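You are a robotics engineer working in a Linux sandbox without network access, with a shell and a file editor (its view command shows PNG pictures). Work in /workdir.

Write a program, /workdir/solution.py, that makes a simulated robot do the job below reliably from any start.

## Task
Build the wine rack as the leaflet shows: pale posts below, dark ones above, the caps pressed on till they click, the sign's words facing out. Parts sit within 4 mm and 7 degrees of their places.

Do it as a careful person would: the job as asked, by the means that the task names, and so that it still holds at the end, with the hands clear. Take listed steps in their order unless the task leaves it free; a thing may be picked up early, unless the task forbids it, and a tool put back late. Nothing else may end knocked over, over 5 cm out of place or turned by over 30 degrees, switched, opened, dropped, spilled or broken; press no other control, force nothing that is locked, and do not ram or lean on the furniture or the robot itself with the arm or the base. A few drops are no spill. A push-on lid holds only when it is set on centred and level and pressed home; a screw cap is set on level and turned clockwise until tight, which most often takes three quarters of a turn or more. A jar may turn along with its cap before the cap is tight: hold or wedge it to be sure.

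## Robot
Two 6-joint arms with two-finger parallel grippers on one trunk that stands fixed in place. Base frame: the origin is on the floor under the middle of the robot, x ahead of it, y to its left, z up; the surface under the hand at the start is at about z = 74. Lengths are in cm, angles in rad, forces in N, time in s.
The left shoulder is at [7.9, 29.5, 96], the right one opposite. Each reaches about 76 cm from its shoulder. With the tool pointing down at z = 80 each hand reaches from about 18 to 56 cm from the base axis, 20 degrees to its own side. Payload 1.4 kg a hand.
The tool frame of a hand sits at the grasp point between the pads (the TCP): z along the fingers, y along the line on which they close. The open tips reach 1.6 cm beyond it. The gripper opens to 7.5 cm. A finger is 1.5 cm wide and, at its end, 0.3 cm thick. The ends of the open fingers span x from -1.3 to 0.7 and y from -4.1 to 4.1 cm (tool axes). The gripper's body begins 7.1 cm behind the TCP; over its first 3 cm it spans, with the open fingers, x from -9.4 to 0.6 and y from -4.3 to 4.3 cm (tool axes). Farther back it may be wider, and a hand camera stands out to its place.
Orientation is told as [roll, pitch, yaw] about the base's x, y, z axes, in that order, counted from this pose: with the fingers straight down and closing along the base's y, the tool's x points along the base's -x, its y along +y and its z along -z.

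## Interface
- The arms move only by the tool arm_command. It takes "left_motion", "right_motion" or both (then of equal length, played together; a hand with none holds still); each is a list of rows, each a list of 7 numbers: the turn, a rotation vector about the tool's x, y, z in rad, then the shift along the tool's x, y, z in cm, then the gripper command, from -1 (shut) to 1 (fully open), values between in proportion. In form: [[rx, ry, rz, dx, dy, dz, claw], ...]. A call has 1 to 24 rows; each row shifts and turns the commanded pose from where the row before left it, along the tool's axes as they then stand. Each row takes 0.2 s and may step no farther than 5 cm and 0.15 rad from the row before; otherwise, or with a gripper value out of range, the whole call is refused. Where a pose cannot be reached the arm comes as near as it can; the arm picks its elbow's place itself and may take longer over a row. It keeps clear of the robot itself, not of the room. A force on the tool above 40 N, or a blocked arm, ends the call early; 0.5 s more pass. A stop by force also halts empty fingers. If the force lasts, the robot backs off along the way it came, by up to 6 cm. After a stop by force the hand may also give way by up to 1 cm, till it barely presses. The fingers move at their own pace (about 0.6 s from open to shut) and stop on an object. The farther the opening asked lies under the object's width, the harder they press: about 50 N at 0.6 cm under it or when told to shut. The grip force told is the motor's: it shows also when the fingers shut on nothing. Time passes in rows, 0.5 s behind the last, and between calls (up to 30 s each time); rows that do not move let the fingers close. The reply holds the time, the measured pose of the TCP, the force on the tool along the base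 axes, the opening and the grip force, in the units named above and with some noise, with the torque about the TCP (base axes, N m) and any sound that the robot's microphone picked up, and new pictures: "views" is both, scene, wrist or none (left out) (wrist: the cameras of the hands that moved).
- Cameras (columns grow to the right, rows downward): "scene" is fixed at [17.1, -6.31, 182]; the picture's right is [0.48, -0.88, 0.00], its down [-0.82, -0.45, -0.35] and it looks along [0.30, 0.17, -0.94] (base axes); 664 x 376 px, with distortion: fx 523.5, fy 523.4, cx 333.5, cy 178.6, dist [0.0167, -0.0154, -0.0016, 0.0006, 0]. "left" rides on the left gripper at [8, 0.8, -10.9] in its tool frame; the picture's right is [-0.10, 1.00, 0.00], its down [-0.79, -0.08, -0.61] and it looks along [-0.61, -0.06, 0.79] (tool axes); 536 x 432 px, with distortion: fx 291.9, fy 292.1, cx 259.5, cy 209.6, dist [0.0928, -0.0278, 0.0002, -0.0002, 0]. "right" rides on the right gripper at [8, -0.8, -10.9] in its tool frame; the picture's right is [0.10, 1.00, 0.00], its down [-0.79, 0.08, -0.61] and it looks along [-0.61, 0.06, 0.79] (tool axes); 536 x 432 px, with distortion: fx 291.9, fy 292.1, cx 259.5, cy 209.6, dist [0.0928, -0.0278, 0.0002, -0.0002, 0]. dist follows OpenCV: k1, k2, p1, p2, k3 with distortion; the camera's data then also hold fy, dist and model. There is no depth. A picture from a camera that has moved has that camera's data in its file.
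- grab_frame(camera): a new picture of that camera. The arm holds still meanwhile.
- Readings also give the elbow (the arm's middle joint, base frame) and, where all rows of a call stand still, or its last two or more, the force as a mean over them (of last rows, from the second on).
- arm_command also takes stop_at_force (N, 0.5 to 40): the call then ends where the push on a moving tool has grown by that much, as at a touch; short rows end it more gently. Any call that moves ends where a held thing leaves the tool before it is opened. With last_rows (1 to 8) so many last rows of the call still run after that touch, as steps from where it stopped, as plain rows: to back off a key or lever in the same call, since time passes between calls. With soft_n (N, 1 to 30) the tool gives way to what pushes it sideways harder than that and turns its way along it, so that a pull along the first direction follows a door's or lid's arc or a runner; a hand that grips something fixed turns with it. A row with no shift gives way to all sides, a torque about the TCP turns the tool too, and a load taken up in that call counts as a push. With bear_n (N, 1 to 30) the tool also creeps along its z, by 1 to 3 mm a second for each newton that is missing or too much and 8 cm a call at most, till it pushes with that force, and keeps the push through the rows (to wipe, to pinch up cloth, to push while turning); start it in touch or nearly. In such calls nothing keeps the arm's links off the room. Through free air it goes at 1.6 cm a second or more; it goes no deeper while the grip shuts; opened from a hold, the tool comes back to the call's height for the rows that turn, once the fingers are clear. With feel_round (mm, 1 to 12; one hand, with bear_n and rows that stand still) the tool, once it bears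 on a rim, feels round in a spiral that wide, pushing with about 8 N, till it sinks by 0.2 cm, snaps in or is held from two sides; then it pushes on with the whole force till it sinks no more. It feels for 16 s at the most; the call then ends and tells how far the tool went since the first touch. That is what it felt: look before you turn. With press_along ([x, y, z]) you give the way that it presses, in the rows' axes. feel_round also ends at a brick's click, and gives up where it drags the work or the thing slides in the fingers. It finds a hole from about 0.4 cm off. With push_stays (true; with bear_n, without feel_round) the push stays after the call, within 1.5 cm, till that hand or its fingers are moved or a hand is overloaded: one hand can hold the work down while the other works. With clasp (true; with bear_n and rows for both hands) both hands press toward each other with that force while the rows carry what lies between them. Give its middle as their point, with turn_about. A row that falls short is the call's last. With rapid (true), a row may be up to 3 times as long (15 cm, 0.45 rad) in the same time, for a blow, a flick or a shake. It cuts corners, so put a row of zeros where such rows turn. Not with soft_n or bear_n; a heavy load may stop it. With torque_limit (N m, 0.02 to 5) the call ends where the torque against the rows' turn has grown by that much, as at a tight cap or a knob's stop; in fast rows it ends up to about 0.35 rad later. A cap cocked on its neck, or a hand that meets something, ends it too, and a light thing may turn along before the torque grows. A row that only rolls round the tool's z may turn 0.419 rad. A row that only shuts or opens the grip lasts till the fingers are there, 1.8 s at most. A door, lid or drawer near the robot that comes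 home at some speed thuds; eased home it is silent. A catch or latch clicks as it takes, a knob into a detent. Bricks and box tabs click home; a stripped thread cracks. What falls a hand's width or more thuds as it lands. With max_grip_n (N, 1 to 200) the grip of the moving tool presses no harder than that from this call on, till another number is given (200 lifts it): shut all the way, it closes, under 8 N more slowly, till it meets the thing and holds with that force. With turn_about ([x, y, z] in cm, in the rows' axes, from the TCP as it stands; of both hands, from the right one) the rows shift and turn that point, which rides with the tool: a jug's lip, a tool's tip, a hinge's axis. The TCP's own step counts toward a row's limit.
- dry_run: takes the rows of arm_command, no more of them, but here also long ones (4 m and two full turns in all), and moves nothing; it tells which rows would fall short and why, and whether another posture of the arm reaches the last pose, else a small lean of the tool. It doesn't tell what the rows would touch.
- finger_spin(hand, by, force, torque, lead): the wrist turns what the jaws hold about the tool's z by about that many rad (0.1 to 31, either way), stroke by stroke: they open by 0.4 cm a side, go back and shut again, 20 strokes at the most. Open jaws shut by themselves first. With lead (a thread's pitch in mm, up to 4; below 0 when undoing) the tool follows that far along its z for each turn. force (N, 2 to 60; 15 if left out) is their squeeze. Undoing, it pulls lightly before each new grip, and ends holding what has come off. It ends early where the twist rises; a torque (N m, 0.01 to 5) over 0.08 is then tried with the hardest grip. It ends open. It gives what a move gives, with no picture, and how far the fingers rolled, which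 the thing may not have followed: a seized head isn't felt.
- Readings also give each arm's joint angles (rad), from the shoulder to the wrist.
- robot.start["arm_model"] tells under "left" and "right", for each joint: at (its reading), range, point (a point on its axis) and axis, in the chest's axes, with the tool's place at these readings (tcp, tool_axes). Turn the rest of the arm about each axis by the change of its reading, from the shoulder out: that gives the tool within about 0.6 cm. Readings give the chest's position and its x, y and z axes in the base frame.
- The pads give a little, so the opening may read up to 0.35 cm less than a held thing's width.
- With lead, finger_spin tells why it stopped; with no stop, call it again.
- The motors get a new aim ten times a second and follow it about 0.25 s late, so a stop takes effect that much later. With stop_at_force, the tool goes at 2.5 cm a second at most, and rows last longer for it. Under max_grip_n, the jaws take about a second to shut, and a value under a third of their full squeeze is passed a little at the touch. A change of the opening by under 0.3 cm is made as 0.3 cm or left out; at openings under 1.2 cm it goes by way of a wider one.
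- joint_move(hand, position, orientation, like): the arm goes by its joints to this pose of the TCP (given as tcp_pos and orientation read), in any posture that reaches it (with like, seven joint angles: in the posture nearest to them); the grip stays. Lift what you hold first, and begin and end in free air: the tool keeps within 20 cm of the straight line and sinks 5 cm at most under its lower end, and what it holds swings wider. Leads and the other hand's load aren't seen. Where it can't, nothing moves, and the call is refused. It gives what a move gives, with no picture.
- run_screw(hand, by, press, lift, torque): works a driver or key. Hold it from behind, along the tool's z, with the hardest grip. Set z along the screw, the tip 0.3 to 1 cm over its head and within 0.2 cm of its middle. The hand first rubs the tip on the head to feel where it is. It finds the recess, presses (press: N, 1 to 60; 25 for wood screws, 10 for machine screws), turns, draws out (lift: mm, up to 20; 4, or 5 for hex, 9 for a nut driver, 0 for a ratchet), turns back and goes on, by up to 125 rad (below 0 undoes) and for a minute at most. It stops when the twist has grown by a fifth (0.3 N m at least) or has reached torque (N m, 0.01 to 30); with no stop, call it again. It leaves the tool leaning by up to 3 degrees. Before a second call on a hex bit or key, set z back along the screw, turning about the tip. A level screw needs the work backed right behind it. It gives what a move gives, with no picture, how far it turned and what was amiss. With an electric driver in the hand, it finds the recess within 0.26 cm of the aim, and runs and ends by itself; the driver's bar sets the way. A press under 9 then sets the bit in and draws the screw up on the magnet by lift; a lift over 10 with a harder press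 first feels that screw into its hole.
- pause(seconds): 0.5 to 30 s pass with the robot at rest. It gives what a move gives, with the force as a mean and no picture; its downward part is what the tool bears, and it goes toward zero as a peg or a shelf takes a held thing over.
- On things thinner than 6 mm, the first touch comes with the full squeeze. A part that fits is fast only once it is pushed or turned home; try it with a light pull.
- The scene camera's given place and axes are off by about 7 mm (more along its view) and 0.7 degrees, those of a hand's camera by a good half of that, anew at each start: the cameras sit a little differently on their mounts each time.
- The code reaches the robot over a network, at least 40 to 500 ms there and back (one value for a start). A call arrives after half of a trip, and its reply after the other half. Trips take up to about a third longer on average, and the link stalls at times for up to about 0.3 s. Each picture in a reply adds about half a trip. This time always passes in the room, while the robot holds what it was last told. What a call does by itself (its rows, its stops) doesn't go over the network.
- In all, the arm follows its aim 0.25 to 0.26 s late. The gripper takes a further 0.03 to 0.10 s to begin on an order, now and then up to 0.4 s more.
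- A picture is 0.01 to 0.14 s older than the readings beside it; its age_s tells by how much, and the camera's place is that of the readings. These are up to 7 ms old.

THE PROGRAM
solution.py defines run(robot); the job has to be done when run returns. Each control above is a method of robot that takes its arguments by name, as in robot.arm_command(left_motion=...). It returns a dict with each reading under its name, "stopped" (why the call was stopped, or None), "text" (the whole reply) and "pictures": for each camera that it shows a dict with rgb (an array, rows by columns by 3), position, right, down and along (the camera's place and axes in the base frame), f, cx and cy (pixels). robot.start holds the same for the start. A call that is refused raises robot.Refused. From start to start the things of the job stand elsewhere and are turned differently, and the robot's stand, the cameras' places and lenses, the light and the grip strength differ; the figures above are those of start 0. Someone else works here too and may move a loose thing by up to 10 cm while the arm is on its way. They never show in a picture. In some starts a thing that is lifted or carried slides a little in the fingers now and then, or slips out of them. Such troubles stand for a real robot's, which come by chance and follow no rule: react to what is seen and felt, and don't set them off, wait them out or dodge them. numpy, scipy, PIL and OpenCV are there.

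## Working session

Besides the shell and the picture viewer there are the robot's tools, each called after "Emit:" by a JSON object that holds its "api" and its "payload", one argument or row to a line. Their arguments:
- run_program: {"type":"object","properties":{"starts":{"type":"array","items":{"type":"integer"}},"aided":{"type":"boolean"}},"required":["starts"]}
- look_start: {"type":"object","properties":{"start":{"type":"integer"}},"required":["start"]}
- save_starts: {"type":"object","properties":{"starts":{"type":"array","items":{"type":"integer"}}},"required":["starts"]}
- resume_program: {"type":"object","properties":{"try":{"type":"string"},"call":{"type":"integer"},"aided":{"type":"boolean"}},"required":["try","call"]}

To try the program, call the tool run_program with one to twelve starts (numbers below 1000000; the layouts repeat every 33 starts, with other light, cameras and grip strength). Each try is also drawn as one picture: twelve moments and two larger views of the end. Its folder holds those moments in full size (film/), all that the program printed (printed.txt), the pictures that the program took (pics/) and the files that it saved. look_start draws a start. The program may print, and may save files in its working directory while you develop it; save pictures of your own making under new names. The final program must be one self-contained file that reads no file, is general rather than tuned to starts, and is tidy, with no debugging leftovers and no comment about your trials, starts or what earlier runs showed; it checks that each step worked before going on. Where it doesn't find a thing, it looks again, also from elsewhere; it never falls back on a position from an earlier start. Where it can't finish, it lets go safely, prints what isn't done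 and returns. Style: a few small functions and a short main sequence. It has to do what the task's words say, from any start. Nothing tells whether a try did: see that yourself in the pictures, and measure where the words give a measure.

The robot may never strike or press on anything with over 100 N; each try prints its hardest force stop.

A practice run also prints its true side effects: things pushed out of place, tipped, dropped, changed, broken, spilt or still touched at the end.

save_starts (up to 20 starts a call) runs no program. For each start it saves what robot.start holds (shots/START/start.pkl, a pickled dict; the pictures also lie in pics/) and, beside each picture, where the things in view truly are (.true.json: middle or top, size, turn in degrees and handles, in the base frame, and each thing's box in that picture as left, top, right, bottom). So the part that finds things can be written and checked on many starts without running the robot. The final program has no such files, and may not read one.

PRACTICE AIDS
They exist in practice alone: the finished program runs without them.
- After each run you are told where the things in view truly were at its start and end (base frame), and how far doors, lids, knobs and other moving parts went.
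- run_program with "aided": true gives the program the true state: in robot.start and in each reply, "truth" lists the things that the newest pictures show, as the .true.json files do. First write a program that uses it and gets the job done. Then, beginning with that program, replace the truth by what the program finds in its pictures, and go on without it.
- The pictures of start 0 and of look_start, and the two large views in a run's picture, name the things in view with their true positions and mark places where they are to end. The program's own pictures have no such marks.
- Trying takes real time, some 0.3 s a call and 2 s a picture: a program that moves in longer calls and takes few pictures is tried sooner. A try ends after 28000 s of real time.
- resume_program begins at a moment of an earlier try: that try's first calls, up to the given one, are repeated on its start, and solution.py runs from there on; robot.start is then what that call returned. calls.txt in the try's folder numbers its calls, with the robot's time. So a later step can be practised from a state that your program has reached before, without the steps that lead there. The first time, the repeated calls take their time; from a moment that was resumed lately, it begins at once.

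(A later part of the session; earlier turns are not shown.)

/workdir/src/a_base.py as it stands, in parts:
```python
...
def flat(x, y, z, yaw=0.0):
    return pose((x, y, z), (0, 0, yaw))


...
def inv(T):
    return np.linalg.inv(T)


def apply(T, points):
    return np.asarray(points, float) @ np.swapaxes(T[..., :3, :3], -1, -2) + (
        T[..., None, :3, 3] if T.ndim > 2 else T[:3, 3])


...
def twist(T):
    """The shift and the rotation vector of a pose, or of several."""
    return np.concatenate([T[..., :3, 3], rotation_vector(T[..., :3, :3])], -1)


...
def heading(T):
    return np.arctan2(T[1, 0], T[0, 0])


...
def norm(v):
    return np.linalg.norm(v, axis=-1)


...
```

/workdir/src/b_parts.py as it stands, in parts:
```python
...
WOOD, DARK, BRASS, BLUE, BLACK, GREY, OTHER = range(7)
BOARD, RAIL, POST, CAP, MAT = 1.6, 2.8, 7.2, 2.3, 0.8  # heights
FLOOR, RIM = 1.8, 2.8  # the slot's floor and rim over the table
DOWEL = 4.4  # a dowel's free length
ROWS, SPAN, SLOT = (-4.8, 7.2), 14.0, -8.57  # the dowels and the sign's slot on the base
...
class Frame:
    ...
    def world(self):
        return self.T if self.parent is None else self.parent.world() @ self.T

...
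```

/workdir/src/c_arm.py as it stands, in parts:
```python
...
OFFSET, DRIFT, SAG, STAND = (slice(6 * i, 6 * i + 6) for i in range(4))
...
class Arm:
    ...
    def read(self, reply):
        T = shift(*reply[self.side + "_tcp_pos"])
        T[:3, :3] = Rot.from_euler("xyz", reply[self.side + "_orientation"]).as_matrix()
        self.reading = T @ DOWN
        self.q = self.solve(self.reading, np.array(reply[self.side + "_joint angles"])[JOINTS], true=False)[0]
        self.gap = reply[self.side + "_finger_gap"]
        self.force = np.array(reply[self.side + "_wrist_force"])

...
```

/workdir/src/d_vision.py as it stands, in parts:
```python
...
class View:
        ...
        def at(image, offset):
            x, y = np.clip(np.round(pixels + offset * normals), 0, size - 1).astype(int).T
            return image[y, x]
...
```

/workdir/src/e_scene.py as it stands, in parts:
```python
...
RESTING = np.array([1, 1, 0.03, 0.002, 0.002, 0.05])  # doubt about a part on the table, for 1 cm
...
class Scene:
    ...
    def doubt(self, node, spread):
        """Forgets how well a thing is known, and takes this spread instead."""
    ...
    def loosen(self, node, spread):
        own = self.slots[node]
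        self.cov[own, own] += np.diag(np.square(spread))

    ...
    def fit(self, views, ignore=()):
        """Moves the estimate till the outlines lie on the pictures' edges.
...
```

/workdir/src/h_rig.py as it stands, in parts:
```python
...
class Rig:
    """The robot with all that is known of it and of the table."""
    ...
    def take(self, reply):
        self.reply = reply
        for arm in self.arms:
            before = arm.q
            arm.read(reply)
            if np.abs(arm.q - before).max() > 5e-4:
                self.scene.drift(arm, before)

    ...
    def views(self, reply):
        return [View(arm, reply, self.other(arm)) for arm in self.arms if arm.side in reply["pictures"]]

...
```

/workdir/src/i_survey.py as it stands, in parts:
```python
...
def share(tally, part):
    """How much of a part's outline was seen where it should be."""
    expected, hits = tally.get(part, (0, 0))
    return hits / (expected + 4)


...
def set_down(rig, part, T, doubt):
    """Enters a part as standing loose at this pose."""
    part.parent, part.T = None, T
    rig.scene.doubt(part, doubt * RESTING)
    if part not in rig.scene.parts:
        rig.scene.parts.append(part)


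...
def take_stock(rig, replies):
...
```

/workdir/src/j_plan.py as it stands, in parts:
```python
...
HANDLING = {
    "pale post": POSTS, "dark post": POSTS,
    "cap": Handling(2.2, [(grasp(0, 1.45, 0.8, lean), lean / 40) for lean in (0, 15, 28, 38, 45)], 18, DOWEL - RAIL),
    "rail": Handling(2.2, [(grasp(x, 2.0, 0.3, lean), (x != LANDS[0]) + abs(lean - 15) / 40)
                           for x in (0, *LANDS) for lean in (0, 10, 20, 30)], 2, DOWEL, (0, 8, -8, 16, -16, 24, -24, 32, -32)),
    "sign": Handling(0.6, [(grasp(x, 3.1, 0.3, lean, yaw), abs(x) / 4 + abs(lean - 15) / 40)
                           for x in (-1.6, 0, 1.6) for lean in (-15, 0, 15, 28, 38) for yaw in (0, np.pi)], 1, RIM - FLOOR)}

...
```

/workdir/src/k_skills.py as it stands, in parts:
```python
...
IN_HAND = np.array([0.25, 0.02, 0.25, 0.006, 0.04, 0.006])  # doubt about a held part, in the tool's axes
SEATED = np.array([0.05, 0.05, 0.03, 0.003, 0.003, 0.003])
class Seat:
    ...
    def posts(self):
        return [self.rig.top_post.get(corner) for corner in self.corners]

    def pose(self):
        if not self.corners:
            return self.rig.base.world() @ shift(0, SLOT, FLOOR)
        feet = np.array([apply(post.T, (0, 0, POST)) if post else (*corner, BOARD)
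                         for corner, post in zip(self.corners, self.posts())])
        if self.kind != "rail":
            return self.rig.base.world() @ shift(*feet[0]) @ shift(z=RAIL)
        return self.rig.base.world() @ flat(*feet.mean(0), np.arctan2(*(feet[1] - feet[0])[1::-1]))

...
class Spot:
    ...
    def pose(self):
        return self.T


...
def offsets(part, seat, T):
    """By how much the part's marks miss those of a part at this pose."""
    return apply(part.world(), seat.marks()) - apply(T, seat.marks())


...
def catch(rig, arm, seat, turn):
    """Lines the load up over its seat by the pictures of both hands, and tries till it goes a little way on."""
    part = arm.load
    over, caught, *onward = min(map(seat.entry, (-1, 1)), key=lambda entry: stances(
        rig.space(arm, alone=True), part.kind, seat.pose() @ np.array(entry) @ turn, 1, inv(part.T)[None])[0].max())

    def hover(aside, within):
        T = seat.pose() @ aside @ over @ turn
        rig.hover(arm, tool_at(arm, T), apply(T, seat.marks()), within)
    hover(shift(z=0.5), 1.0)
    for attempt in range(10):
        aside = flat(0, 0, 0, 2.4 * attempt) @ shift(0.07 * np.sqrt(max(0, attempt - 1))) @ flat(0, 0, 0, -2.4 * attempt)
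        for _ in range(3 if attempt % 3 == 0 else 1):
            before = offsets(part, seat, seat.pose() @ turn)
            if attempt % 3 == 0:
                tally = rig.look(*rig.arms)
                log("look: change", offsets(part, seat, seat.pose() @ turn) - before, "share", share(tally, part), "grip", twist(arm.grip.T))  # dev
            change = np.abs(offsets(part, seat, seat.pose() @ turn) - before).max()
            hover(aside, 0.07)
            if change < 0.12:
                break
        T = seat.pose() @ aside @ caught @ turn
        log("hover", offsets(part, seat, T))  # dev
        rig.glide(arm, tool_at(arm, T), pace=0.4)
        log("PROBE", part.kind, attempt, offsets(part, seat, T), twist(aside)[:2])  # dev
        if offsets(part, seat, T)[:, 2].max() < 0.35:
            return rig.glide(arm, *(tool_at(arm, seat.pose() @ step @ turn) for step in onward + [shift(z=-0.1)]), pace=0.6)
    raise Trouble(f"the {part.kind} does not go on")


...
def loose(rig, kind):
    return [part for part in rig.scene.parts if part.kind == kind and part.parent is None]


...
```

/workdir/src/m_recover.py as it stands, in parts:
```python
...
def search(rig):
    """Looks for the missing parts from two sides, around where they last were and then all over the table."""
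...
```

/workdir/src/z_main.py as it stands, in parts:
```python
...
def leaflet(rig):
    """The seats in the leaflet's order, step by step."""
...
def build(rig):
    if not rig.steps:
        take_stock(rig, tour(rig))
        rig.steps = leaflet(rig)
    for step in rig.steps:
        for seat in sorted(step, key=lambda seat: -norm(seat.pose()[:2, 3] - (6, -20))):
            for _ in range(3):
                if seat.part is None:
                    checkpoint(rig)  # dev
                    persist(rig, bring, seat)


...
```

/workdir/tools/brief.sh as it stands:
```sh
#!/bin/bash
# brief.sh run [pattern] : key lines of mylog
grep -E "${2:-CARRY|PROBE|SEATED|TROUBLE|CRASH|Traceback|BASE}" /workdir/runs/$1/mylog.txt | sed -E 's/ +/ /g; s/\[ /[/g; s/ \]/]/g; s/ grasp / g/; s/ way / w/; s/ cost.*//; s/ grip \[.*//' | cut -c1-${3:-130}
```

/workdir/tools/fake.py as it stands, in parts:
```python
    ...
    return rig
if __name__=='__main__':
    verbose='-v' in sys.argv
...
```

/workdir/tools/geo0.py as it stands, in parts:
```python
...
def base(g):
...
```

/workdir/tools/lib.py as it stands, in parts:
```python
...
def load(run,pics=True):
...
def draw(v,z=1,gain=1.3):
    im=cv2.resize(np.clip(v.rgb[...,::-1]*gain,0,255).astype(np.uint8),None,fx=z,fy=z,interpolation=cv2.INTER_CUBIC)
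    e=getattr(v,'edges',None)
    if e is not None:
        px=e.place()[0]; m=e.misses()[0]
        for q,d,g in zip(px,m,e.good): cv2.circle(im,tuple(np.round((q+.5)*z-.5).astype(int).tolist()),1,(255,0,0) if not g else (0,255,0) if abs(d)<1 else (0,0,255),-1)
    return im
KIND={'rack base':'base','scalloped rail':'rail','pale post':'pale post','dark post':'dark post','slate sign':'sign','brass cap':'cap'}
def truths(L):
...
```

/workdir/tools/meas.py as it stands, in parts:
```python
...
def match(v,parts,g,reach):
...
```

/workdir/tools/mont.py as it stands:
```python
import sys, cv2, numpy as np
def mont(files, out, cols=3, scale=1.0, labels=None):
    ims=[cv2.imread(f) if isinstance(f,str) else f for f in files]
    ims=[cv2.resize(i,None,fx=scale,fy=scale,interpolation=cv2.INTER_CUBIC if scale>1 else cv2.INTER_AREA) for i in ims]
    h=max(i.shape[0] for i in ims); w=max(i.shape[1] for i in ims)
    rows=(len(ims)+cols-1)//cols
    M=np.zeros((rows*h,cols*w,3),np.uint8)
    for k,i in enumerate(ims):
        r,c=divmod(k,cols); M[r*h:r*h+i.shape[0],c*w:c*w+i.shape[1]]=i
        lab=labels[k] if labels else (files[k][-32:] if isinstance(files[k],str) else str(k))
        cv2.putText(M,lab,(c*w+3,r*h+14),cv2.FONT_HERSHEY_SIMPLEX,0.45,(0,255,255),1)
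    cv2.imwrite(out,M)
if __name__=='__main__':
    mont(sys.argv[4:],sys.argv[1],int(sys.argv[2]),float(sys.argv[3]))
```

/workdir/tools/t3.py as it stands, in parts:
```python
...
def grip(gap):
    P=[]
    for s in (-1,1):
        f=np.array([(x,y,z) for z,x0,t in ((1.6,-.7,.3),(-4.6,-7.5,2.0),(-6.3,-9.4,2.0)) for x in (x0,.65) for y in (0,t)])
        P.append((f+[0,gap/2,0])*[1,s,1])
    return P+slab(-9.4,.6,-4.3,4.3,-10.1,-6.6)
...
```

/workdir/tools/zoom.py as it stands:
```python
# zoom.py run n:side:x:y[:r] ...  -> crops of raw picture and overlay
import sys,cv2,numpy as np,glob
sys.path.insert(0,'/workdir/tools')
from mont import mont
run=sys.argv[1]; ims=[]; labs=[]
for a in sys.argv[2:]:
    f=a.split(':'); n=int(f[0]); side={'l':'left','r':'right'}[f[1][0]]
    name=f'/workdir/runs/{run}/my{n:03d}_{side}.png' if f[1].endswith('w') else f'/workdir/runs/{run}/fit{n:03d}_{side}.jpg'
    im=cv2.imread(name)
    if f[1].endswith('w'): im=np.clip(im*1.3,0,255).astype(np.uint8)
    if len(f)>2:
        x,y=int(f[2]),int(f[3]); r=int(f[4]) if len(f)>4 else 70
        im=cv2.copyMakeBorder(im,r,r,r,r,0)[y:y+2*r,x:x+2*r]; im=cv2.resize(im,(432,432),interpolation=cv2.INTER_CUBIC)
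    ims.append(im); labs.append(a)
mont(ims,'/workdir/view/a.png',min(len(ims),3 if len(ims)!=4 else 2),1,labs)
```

```bash
cd /workdir && python3 - <<'EOF'
import sys; sys.path.insert(0,'/workdir/tools')
from lib import *
for run,n in(('016_start10',322),('016_start25',335)):
  L=load(run,False)
  for t in L[n]['truth']:
    if t['foot_top_z'][0]>75 : print(t['name'],t['centre'],t['foot_top_z'],t['tilt'])
EOF
for s in 32 4; do echo == $s; tools/brief.sh 016_start$s "CARRY|PROBE|SEATED|TROUBLE|gripped" | sed -E 's/PROBE ([a-z ]+) ([0-9]) \[\[[^]]* ([^] ]+)\] \[[^]]* ([^] ]+)\]\].*/P\2 \3 \4/' | cut -d' ' -f1,3- | tr '\n' ';' | cut -c1-2600; echo; done
```

```text
scalloped rail [46.7, 9.0, 77.2] [75.8, 78.6] 0
scalloped rail [34.6, 8.9, 77.2] [75.8, 78.6] 0
scalloped rail [46.6, 9.0, 87.4] [86.0, 88.8] 0
pale post [46.7, 23.0, 84.4] [78.6, 90.2] 0
pale post [34.7, 23.0, 84.4] [78.6, 90.2] 0
pale post [34.6, -5.0, 84.4] [78.6, 90.2] 0
pale post [46.6, -5.0, 84.4] [78.6, 90.2] 0
slate sign [30.7, 9.0, 77.9] [75.8, 80.0] 0
scalloped rail [46.6, 7.0, 87.4] [86.0, 88.8] 0
scalloped rail [46.6, 6.9, 77.2] [75.8, 78.6] 0
scalloped rail [34.6, 6.9, 77.2] [75.8, 78.6] 0
pale post [46.5, 20.9, 84.4] [78.6, 90.2] 0
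pale post [46.7, -7.1, 84.4] [78.6, 90.2] 0
pale post [34.7, -7.1, 84.4] [78.6, 90.2] 0
pale post [34.6, 20.9, 84.4] [78.6, 90.2] 0
slate sign [30.7, 6.8, 77.9] [75.8, 80.0] 0
== 32
[19 CARRY sign [24.05 -11.14 74.4] to [23.93 14.21 75.91] right g15 w0;[24 gripped sign 0.50 [0.02 -0.08 0.02 0.01 0.01 -0.];[39 P0 0.17 0.16;[43 SEATED? [[-0.04 -0.17 -0.4] [-0.04 -0.17 -0.32]] share 0.49;[51 P0 0.33 0.28;[55 SEATED? [[0.12 0.35 0.62] [0.12 0.35 0.64]] share 0.59;[68 P0 0.82 0.71;[73 P1 0.17 0.13;[77 SEATED? [[-0.06 -0.08 -0.5] [-0.04 -0.08 -0.43]] share 0.47;[78 TROUBLE the sign does not go on;[88 CARRY sign [23.99 -11.03 74.4] to [23.94 14.21 75.91] right g15 w0;[93 gripped sign 0.50 [0.09 0.05 0.07 0. 0. -0.01];[107 P0 0.31 0.29;[111 SEATED? [[-0.12 -0.56 0.3] [-0.11 -0.56 0.43]] share 0.41;[116 P0 0.49 0.47;[120 P1 0.52 0.52;[125 P2 0.86 0.77;[131 P3 0.71 0.68;[136 P4 0.7 0.74;[141 P5 0.68 0.66;[147 P6 0.35 0.36;[152 P7 0.74 0.74;[154 P8 0.74 0.68;[165 P9 0.68 0.69;[165 TROUBLE the sign does not go on;[178 CARRY sign [24.04 -10.54 74.4] to [23.95 14.2 75.91] right g15 w0;[185 gripped sign 0.50 [0.26 -0.05 0.11 0. 0.01 -0.];[197 P0 0.22 0.19;[201 SEATED? [[-0.15 -0.43 -0.05] [-0.11 -0.44 0.18]] share 0.34;[214 P0 0.05 0.07;[218 SEATED? [[-0.1 -0.46 -0.] [-0.06 -0.46 0.22]] share 0.52;[225 P0 0.45 0.46;[230 P1 0.44 0.4;[235 P2 0.47 0.47;[240 P3 0.46 0.43;[245 P4 0.1 0.07;[249 SEATED? [[-0.08 -0.48 -0.02] [-0.04 -0.48 0.21]] share 0.52;[250 TROUBLE the sign does not go on;[263 CARRY sign [24.18 -10.78 74.4] to [23.96 14.19 75.91] right g15 w0;[268 gripped sign 0.50 [0.5 0.42 0.66 -0.01 0.02 0.01];[277 P0 0.21 0.19;[281 SEATED? [[-0.09 0.69 0.14] [-0.02 0.68 0.01]] share 0.31;[294 P0 -0.26 -0.22;[298 SEATED? [[0.12 0.59 0.17] [0.16 0.59 0.08]] share 0.52;[306 P0 0.49 0.45;[311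 P1 0.39 0.36;[314 P2 0.53 0.46;[319 P3 0.25 0.23;[323 SEATED? [[0.27 0.7 0.91] [0.28 0.7 0.76]] share 0.60;[324 TROUBLE the sign does not go on;[334 CARRY sign [24.51 -11.03 74.4] to [23.96 14.2 75.91] right g15 w0;[339 gripped sign 0.00 [0.01 0. 0.19 0. 0. -0.];[339 TROUBLE the grip on the sign failed;[342 CARRY sign [24.59 -11.17 74.4] to [23.96 14.2 75.91] right g15 w0;[347 gripped sign 0.00 [-0.1 -0.04 -0.1 0. 0. -0.];[347 TROUBLE the grip on the sign failed;

== 4
[19 CARRY sign [23.3 -13.28 74.4] to [27.05 12.76 75.95] left g12 w0;[25 gripped sign 0.49 [0.03 0.04 0.11 0. 0. 0.];[36 P0 0.75 0.73;[41 P1 0.74 0.75;[44 P2 0.72 0.73;[50 P3 0.71 0.71;[54 P4 0.09 0.1;[58 SEATED? [[-0. -0.12 0.07] [-0.01 -0.11 0.02]] share 0.57;[61 CARRY rail [23.35 47.86 74.] to [42.82 12.72 75.64] left g4 w9;[67 gripped rail 2.15 [0.12 0.31 0.11 -0.01 -0. 0.];[83 P0 0.09 0.04;[87 SEATED? [[0.14 -0.02 0.26] [0.16 -0.02 0.11]] share 0.96;[90 CARRY rail [30.11 47.62 74.] to [30.82 12.75 75.71] left g5 w9;[97 gripped rail 2.15 [-0.03 0.03 0.01 -0. 0. -0.];[108 TROUBLE stopped in row 5 (left hand): the held thing left the tool; the commanded pose is now the measured one;[176 TROUBLE no wto bring the rail to its seat;[206 CARRY rail [36.07 47.15 74.01] to [30.83 12.73 75.7] left g6 w9;[211 gripped rail 2.15 [0.11 -0.03 -0.03 0. 0. 0.];[223 P0 0.03 0.06;[227 SEATED? [[0.1 -0.05 2.94] [0.08 -0.04 2.89]] share 0.75;[235 P0 0. 0.05;[239 SEATED? [[0.11 0.06 2.94] [0.05 0.06 2.89]] share 0.77;[247 P0 -0.02 0.05;[251 SEATED? [[0.05 0.01 2.94] [0.15 0.01 2.91]] share 0.77;[252 TROUBLE the rail does not go on;[264 CARRY rail [28.03 47.01 74.] to [30.83 12.74 75.69] left g6 w0;[269 gripped rail 2.15 [-0.1 -0.02 -0.04 -0. -0. -0.];[280 P0 -0.02 0.04;[284 SEATED? [[0.08 -0.03 2.94] [0.09 -0.03 2.93]] share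 0.77;[290 P0 -0.06 -0.04;[294 SEATED? [[0.07 -0.02 2.95] [0.08 -0.02 2.93]] share 0.77;[301 P0 -0.15 -0.11;[305 SEATED? [[0.07 0.01 2.96] [0.09 0.01 2.93]] share 0.79;[306 TROUBLE the rail does not go on;[318 CARRY rail [28.09 47.03 74.] to [30.82 12.74 75.69] left g6 w0;[323 gripped rail 2.15 [0.08 -0.01 0. 0. -0. 0.];[338 P0 0.02 0.02;[342 SEATED? [[0.09 -0.1 2.96] [0.08 -0.1 2.92]] share 0.76;[350 P0 -0.02 0.;[354 SEATED? [[0.1 -0. 2.95] [0.08 -0. 2.95]] share 0.78;[359 P0 0.08 0.;[363 SEATED? [[0.07 0.01 2.95] [0.1 0.01 2.95]] share 0.76;[364 TROUBLE the rail does not go on;[376 CARRY rail [28.1 47.06 74.] to [30.82 12.74 75.69] left g6 w0;[381 gripped rail 2.15 [-0.06 0. 0.02 0. -0. -0.];[397 P0 0.04 0.23;[401 SEATED? [[0.15 -0.06 2.95] [0.09 -0.06 2.92]] share 0.76;[409 P0 0.12 0.13;[413 SEATED? [[0.05 -0.11 2.95] [0.18 -0.11 2.93]] share 0.77;[421 P0 0.1 0.01;[425 SEATED? [[0.07 -0.06 2.95] [0.19 -0.06 2.96]] share 0.76;[426 TROUBLE the rail does not go on;
```

```bash
cd /workdir
grep -E "viewpoint|look: change" runs/016_start32/mylog.txt | head -8 | cut -c1-150; python3 tools/zoom.py 016_start32 43:l 43:r 111:l 111:r
```

```text
[26 53s] viewpoint left [-90.  25.] 36.00 [ True  True]
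[29 61s] look: change [[0.24 0.1  0.01] [0.21 0.1  0.01]] share 0.69 grip [-0.11  0.    0.02 -0.    0.    0.  ]
[34 69s] look: change [[-0.    0.03 -0.01] [-0.01  0.03 -0.02]] share 0.52 grip [-0.12  0.    0.02 -0.   -0.    0.  ]
[46 86s] look: change [[-0.01  0.07 -0.  ] [-0.01  0.07  0.01]] share 0.57 grip [-0.02 -0.01  0.05  0.    0.   -0.  ]
[58 103s] look: change [[-0.02  0.2   0.18] [-0.02  0.18  0.07]] share 0.65 grip [-0.12 -0.01  0.01  0.    0.    0.  ]
[63 111s] look: change [[-0.02  0.03 -0.04] [-0.03  0.04 -0.02]] share 0.52 grip [-0.15 -0.   -0.01  0.    0.    0.  ]
[95 158s] viewpoint left [-75.  25.] 36.00 [ True  True]
[98 162s] look: change [[ 0.12 -0.08 -0.12] [ 0.13 -0.08 -0.1 ]] share 0.55 grip [ 0.09 -0.    0.07  0.    0.   -0.  ]
```

View /workdir/view/a.png

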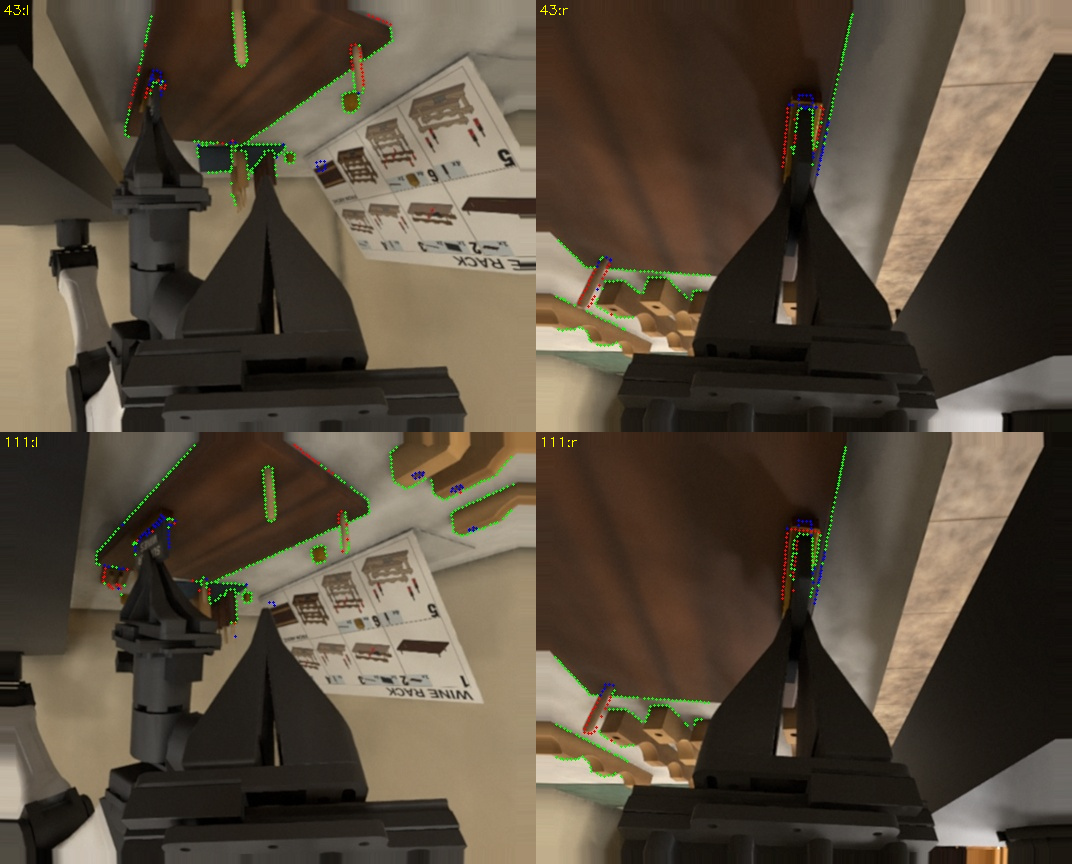

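```bash
cd /workdir && cat > tools/edit.py <<'EOF'
def sub(f,a,b):
    p='/workdir/src/'+f; s=open(p).read(); assert a in s,(f,a); open(p,'w').write(s.replace(a,b))
def cut(f,a,b,new):
    p='/workdir/src/'+f; s=open(p).read(); i=s.index(a); j=s.index(b,i) if b else len(s); open(p,'w').write(s[:i]+new+s[j:])
EOF
python3 - <<'EOF'
import sys; sys.path.insert(0,'/workdir/tools')
from edit import *
sub('b_parts.py',"BOARD, RAIL, POST, CAP, MAT = 1.6, 2.8, 7.2, 2.3, 0.8  # heights\nFLOOR, RIM = 1.8, 2.8  # the slot's floor and rim over the table","BOARD, RIM, RAIL, POST, CAP, MAT = 1.8, 2.8, 2.8, 7.4, 2.3, 0.8  # heights")
sub('b_parts.py',"DOWEL = 4.4","DOWEL = 4.2")
sub('j_plan.py',"RIM - FLOOR","RIM - BOARD"); sub('k_skills.py',"SLOT, FLOOR","SLOT, BOARD")
EOF
cat > tools/replay.py <<'EOF'
# replay.py run [n0 [n1]] : re-run the estimator over a logged run (survey + carries), compare held part with truth
import sys; sys.path.insert(0,'/workdir/tools')
from lib import *
import lib,types,re
def centre(p):
    lo,hi=p.shape.points.min(0),p.shape.points.max(0); return apply(p.world(),(lo+hi)/2)
def replay(run,n1=10**9,hook=None,verbose=True):
    L=load(run); lib.log=lambda *a:None
    rig=Rig(types.SimpleNamespace(start=L[0])); lines=open(f'/workdir/runs/{run}/mylog.txt').read().splitlines()
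    ev={}
    for l in lines: m=re.match(r'\[(\d+) ',l); ev.setdefault(int(m.group(1)),[]).append(l)
    first=min(n for n in ev if any('checkpoint' in l for l in ev[n]))
    take_stock(rig,[d for d in L[1:first+1] if d['pictures']]); rig.take(L[first]); seats=sum(leaflet(rig),[]); out=[]; arm=part=None
    for d in L[first:n1+1]:
        n=d['n']; E=' '.join(ev.get(n,[]))
        if n>first: rig.take(d)
        if arm and arm.load and d['kw'].get(arm.side+'_motion',[[-1]*7])[-1][6]>-.99 or 'left the tool' in E:
            p=arm.load; arm.load=None
            if np.abs(offsets(p,seat,seat.pose()@turn_of(p,seat))).max()<.7:
                p.parent,p.T,seat.part=rig.base,inv(rig.base.world())@seat.pose()@turn_of(p,seat),p; rig.scene.doubt(p,SEATED)
                if 'post' in p.kind: rig.top_post[seat.corners[0]]=p
            else:
                T=p.world(); set_down(rig,p,flat(*T[:2,3],74.4 if p.kind=='sign' else 74,heading(T)),.4)
                for b in rig.scene.parts: b.under=[o for o in b.under if o is not p]
        if d['pictures'] and n>first:
            if hook: hook(rig,arm,part,E)
            else:
                if arm and not arm.load and part.parent is None: rig.scene.loosen(part,.3*RESTING)
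                if 'SEATED' in E: rig.scene.loosen(arm.grip,IN_HAND)
            rig.seen=rig.views(d); tally=rig.scene.fit(rig.seen)
            for v in rig.seen: cv2.imwrite(f'/workdir/view/re/fit{n:03d}_{v.camera.parent.side}.jpg',draw(v))
            tr=d.get('truth') or []; B=[t for t in tr if t['name']=='rack base']
            if arm and arm.load and B:
                c=centre(part); P=min([t for t in tr if KIND.get(t['name'])==part.kind],key=lambda t:norm(t['centre']-c),default=None)
                if P:
                    Bt=[t for t in L[first]['truth']+tr if t['name']=='rack base'][-1]; Bw=rig.base.world()
                    s=apply(inv(Bw),seat.pose()[:3,3])*[1,1,0]
                    yaw=np.radians(Bt['yaw']); true=apply(inv(flat(*Bt['centre'][:2],74,yaw)),P['centre']); est=apply(inv(Bw),c)
                    out.append((n,part.kind,arm.side,'SEATED' in E,est-true,share(tally,part),share(tally,rig.base)))
                    if verbose: print(n,part.kind,arm.side[0],'S' if 'SEATED' in E else ' ',est-true,'%.2f %.2f'%out[-1][-2:],'true',true-s,'drift',np.degrees(arm.errors[DRIFT]))
        m=re.search(r'CARRY (.*?) \[(.*?)\] to \[(.*?)\] (\w+) grasp (\d+) way (\d+)',E)
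        if m:
            kind=m[1]; at=np.array(m[2].split(),float); to=np.array(m[3].split(),float); arm=rig.arms[m[4]=='right']; G=HANDLING[kind].grasps[int(m[5])]
            part=min(loose(rig,kind),key=lambda p:norm(p.T[:3,3]-at)); seat=min([s for s in seats if s.kind==kind and not s.part],key=lambda s:norm(s.pose()[:3,3]-to))
            if norm(part.T[:2,3]-at[:2])>2: set_down(rig,part,flat(*at,heading(part.T)),.5)
        if 'gripped' in E and arm.gap>.3:
            arm.load,arm.grip.T,part.parent,part.T=part,np.eye(4),arm.grip,inv(G); rig.scene.doubt(arm.grip,IN_HAND); rig.scene.doubt(part,np.zeros(6))
            for post in seat.posts(): (post or rig.base).under.append(part)
    return rig,out
def turn_of(p,seat): return min(HANDLING[p.kind].turns,key=lambda t:norm(twist(inv(seat.pose()@t)@p.world())[3:]))
if __name__=='__main__':
    os.makedirs('/workdir/view/re',exist_ok=True)
    rig,out=replay(sys.argv[1],int(sys.argv[2]) if len(sys.argv)>2 else 10**9); print('base z',rig.base.T[2,3])
EOF
time python3 tools/replay.py 016_start10 322
```

```text
31 sign l   [-0.09 -0.16  0.12] 0.81 0.70 true [-0.4  -0.03  6.2 ] drift [ 0.2   0.09  0.2   0.14 -0.14 -0.21]
36 sign l   [-0.08 -0.2   0.15] 0.77 0.73 true [-0.3   0.17  5.6 ] drift [ 0.19  0.09  0.2   0.14 -0.14 -0.2 ]
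44 sign l S [-0.06 -0.22  0.01] 0.39 0.73 true [0.   0.07 3.9 ] drift [ 0.08  0.1   0.2   0.09 -0.11 -0.16]
58 rail r   [ 0.03 -0.09  0.14] 0.79 0.73 true [-0.1  0.4  8.3] drift [ 0.12 -0.01 -0.03 -0.01 -0.04  0.07]
63 rail r   [-0.   -0.06  0.18] 0.84 0.78 true [ 0.  -0.2  7.5] drift [ 0.15 -0.01 -0.04 -0.03 -0.05  0.05]
79 rail r   [-0.   -0.08  0.14] 0.85 0.75 true [-0.1  0.1  7.2] drift [ 0.13 -0.01 -0.04 -0.06 -0.04 -0.01]
94 rail r   [ 0.03 -0.07  0.2 ] 0.86 0.75 true [0.  0.1 7. ] drift [ 0.19 -0.03 -0.04 -0.03 -0.07  0.01]
99 rail r   [-0.05 -0.09  0.2 ] 0.83 0.75 true [0.1 0.2 7.4] drift [ 0.17  0.   -0.04 -0.08 -0.05 -0.01]
115 rail r   [ 0.02 -0.09  0.22] 0.84 0.75 true [0.  0.2 6.8] drift [ 0.14  0.01 -0.03 -0.07 -0.03  0.03]
125 rail r   [ 0.01 -0.25 -0.12] 0.80 0.51 true [-13.5 -22.3   4.5] drift [0.   0.01 0.05 0.06 0.01 0.18]
142 rail r   [-0.04 -0.07  0.13] 0.90 0.71 true [0.3 0.2 7.5] drift [ 0.09  0.06 -0.   -0.06 -0.03 -0.01]
147 rail r   [-0.06 -0.09  0.19] 0.89 0.74 true [ 0.1 -0.1  7.4] drift [ 0.1   0.02 -0.02 -0.07 -0.06 -0.04]
163 rail r   [ 0.04 -0.05  0.17] 0.89 0.72 true [0.  0.1 6.9] drift [ 0.06  0.02 -0.03 -0.1  -0.08 -0.02]
172 rail r S [-0.08 -0.07  0.18] 0.95 0.64 true [0.  0.2 3.2] drift [-0.02  0.   -0.09 -0.17 -0.04 -0.01]
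187 rail l   [-0.02 -0.21 -0.06] 0.94 0.74 true [ 0.1 -0.2  8.4] drift [-0.05  0.11  0.11  0.11 -0.06  0.05]
189 rail l   [-0.04 -0.17 -0.02] 0.92 0.66 true [0.1 0.2 7.8] drift [-0.08  0.09  0.1   0.12 -0.06  0.05]
195 rail l S [-0.04 -0.11  0.01] 0.96 0.79 true [0.1 0.1 3.2] drift [ 0.12  0.13  0.12  0.15 -0.16 -0.06]
209 pale post l   [-0.12 -0.13  0.25] 0.53 0.45 true [ 0.3  0.2 12.6] drift [ 0.11 -0.02 -0.09 -0.07  0.04 -0.19]
212 pale post l   [-0.04 -0.08  0.23] 0.46 0.51 true [ 0.1  0.  12.1] drift [ 0.13 -0.   -0.11 -0.09 -0.01 -0.26]
218 pale post l S [-0.02 -0.15  0.01] 0.39 0.55 true [ 0.   0.2 10.4] drift [-0.01 -0.01 -0.08 -0.04  0.01 -0.21]
233 pale post r   [-0.12 -0.24 -0.01] 0.33 0.80 true [ 0.1  0.4 12.9] drift [-0.11 -0.01 -0.08 -0.04 -0.02  0.08]
236 pale post r   [-0.1  -0.21 -0.07] 0.33 0.72 true [ 0.1  0.1 12.2] drift [-0.06 -0.02 -0.09 -0.01 -0.08  0.07]
243 pale post r S [-0.08 -0.26 -0.14] 0.24 0.67 true [ 0.   0.3 10.4] drift [-0.   -0.   -0.08  0.   -0.12  0.04]
257 pale post r   [-0.03 -0.1   0.21] 0.80 0.62 true [ 0.2  0.  12.7] drift [-0.17 -0.05 -0.01  0.08  0.16  0.06]
262 pale post r   [-0.05 -0.05  0.15] 0.75 0.63 true [ 0.1  0.  12. ] drift [-0.12 -0.02 -0.01  0.08  0.16  0.03]
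271 pale post r S [-0.01 -0.03  0.15] 0.66 0.56 true [ 0.1  0.1 10.4] drift [-0.01 -0.02  0.01  0.09  0.06 -0.02]
285 pale post r   [ 0.12 -0.11  0.18] 0.70 0.77 true [ 0.2 -0.  12.6] drift [-0.1   0.04  0.03  0.04  0.01  0.13]
290 pale post r   [ 0.16 -0.18  0.12] 0.68 0.73 true [ 0.   0.2 12.1] drift [-0.1   0.06  0.03  0.05  0.    0.13]
296 pale post r S [ 0.09 -0.08  0.14] 0.73 0.68 true [ 0.   0.1 10.4] drift [-0.02  0.05  0.05  0.07 -0.04  0.08]
310 rail l   [-0.01 -0.14  0.23] 0.88 0.80 true [ 0.01 -0.02 17.8 ] drift [-0.06  0.01  0.04  0.09 -0.03  0.03]
315 rail l   [-0.04 -0.22  0.28] 0.89 0.80 true [ 0.01  0.18 17.5 ] drift [-0.07  0.03  0.03  0.08 -0.    0.03]
322 rail l S [-0.09 -0.11  0.21] 0.89 0.80 true [ 0.01  0.08 13.4 ] drift [ 0.07 -0.02 -0.01  0.07 -0.15  0.01]
base z 73.96949907830864
real	0m17.129s
user	0m26.836s
sys	0m0.822s
```

```bash
cd /workdir && wc -l src/*.py dev/*.py tools/*.py
```

```text
    81 src/a_base.py
   112 src/b_parts.py
   177 src/c_arm.py
   193 src/d_vision.py
   119 src/e_scene.py
    58 src/f_find.py
   115 src/g_space.py
   108 src/h_rig.py
   128 src/i_survey.py
   118 src/j_plan.py
   218 src/k_skills.py
    67 src/m_recover.py
    33 src/z_main.py
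    21 dev/dragtest.py
    23 dev/feel.py
    34 dev/survey.py
    28 dev/sysid.py
    94 dev/wrap.py
    11 tools/build.py
     4 tools/edit.py
    57 tools/explib.py
    29 tools/fake.py
    41 tools/feas.py
     9 tools/fr.py
    10 tools/fr2.py
    40 tools/geo0.py
    36 tools/kin.py
    30 tools/lag.py
    27 tools/lag2.py
    11 tools/last.py
    30 tools/lib.py
     8 tools/m1.py
    27 tools/m2.py
    11 tools/m3.py
    28 tools/m4.py
   101 tools/meas.py
    14 tools/mont.py
    14 tools/plot.py
    21 tools/reach.py
    53 tools/replay.py
    19 tools/sid.py
    16 tools/sid2.py
     9 tools/sid3.py
    32 tools/stiff.py
    27 tools/t1.py
    27 tools/t2.py
    19 tools/t3.py
    18 tools/t4.py
    43 tools/t5.py
    12 tools/t6.py
    20 tools/t7.py
    24 tools/t8.py
    15 tools/viz.py
    15 tools/zoom.py
  2635 total
```

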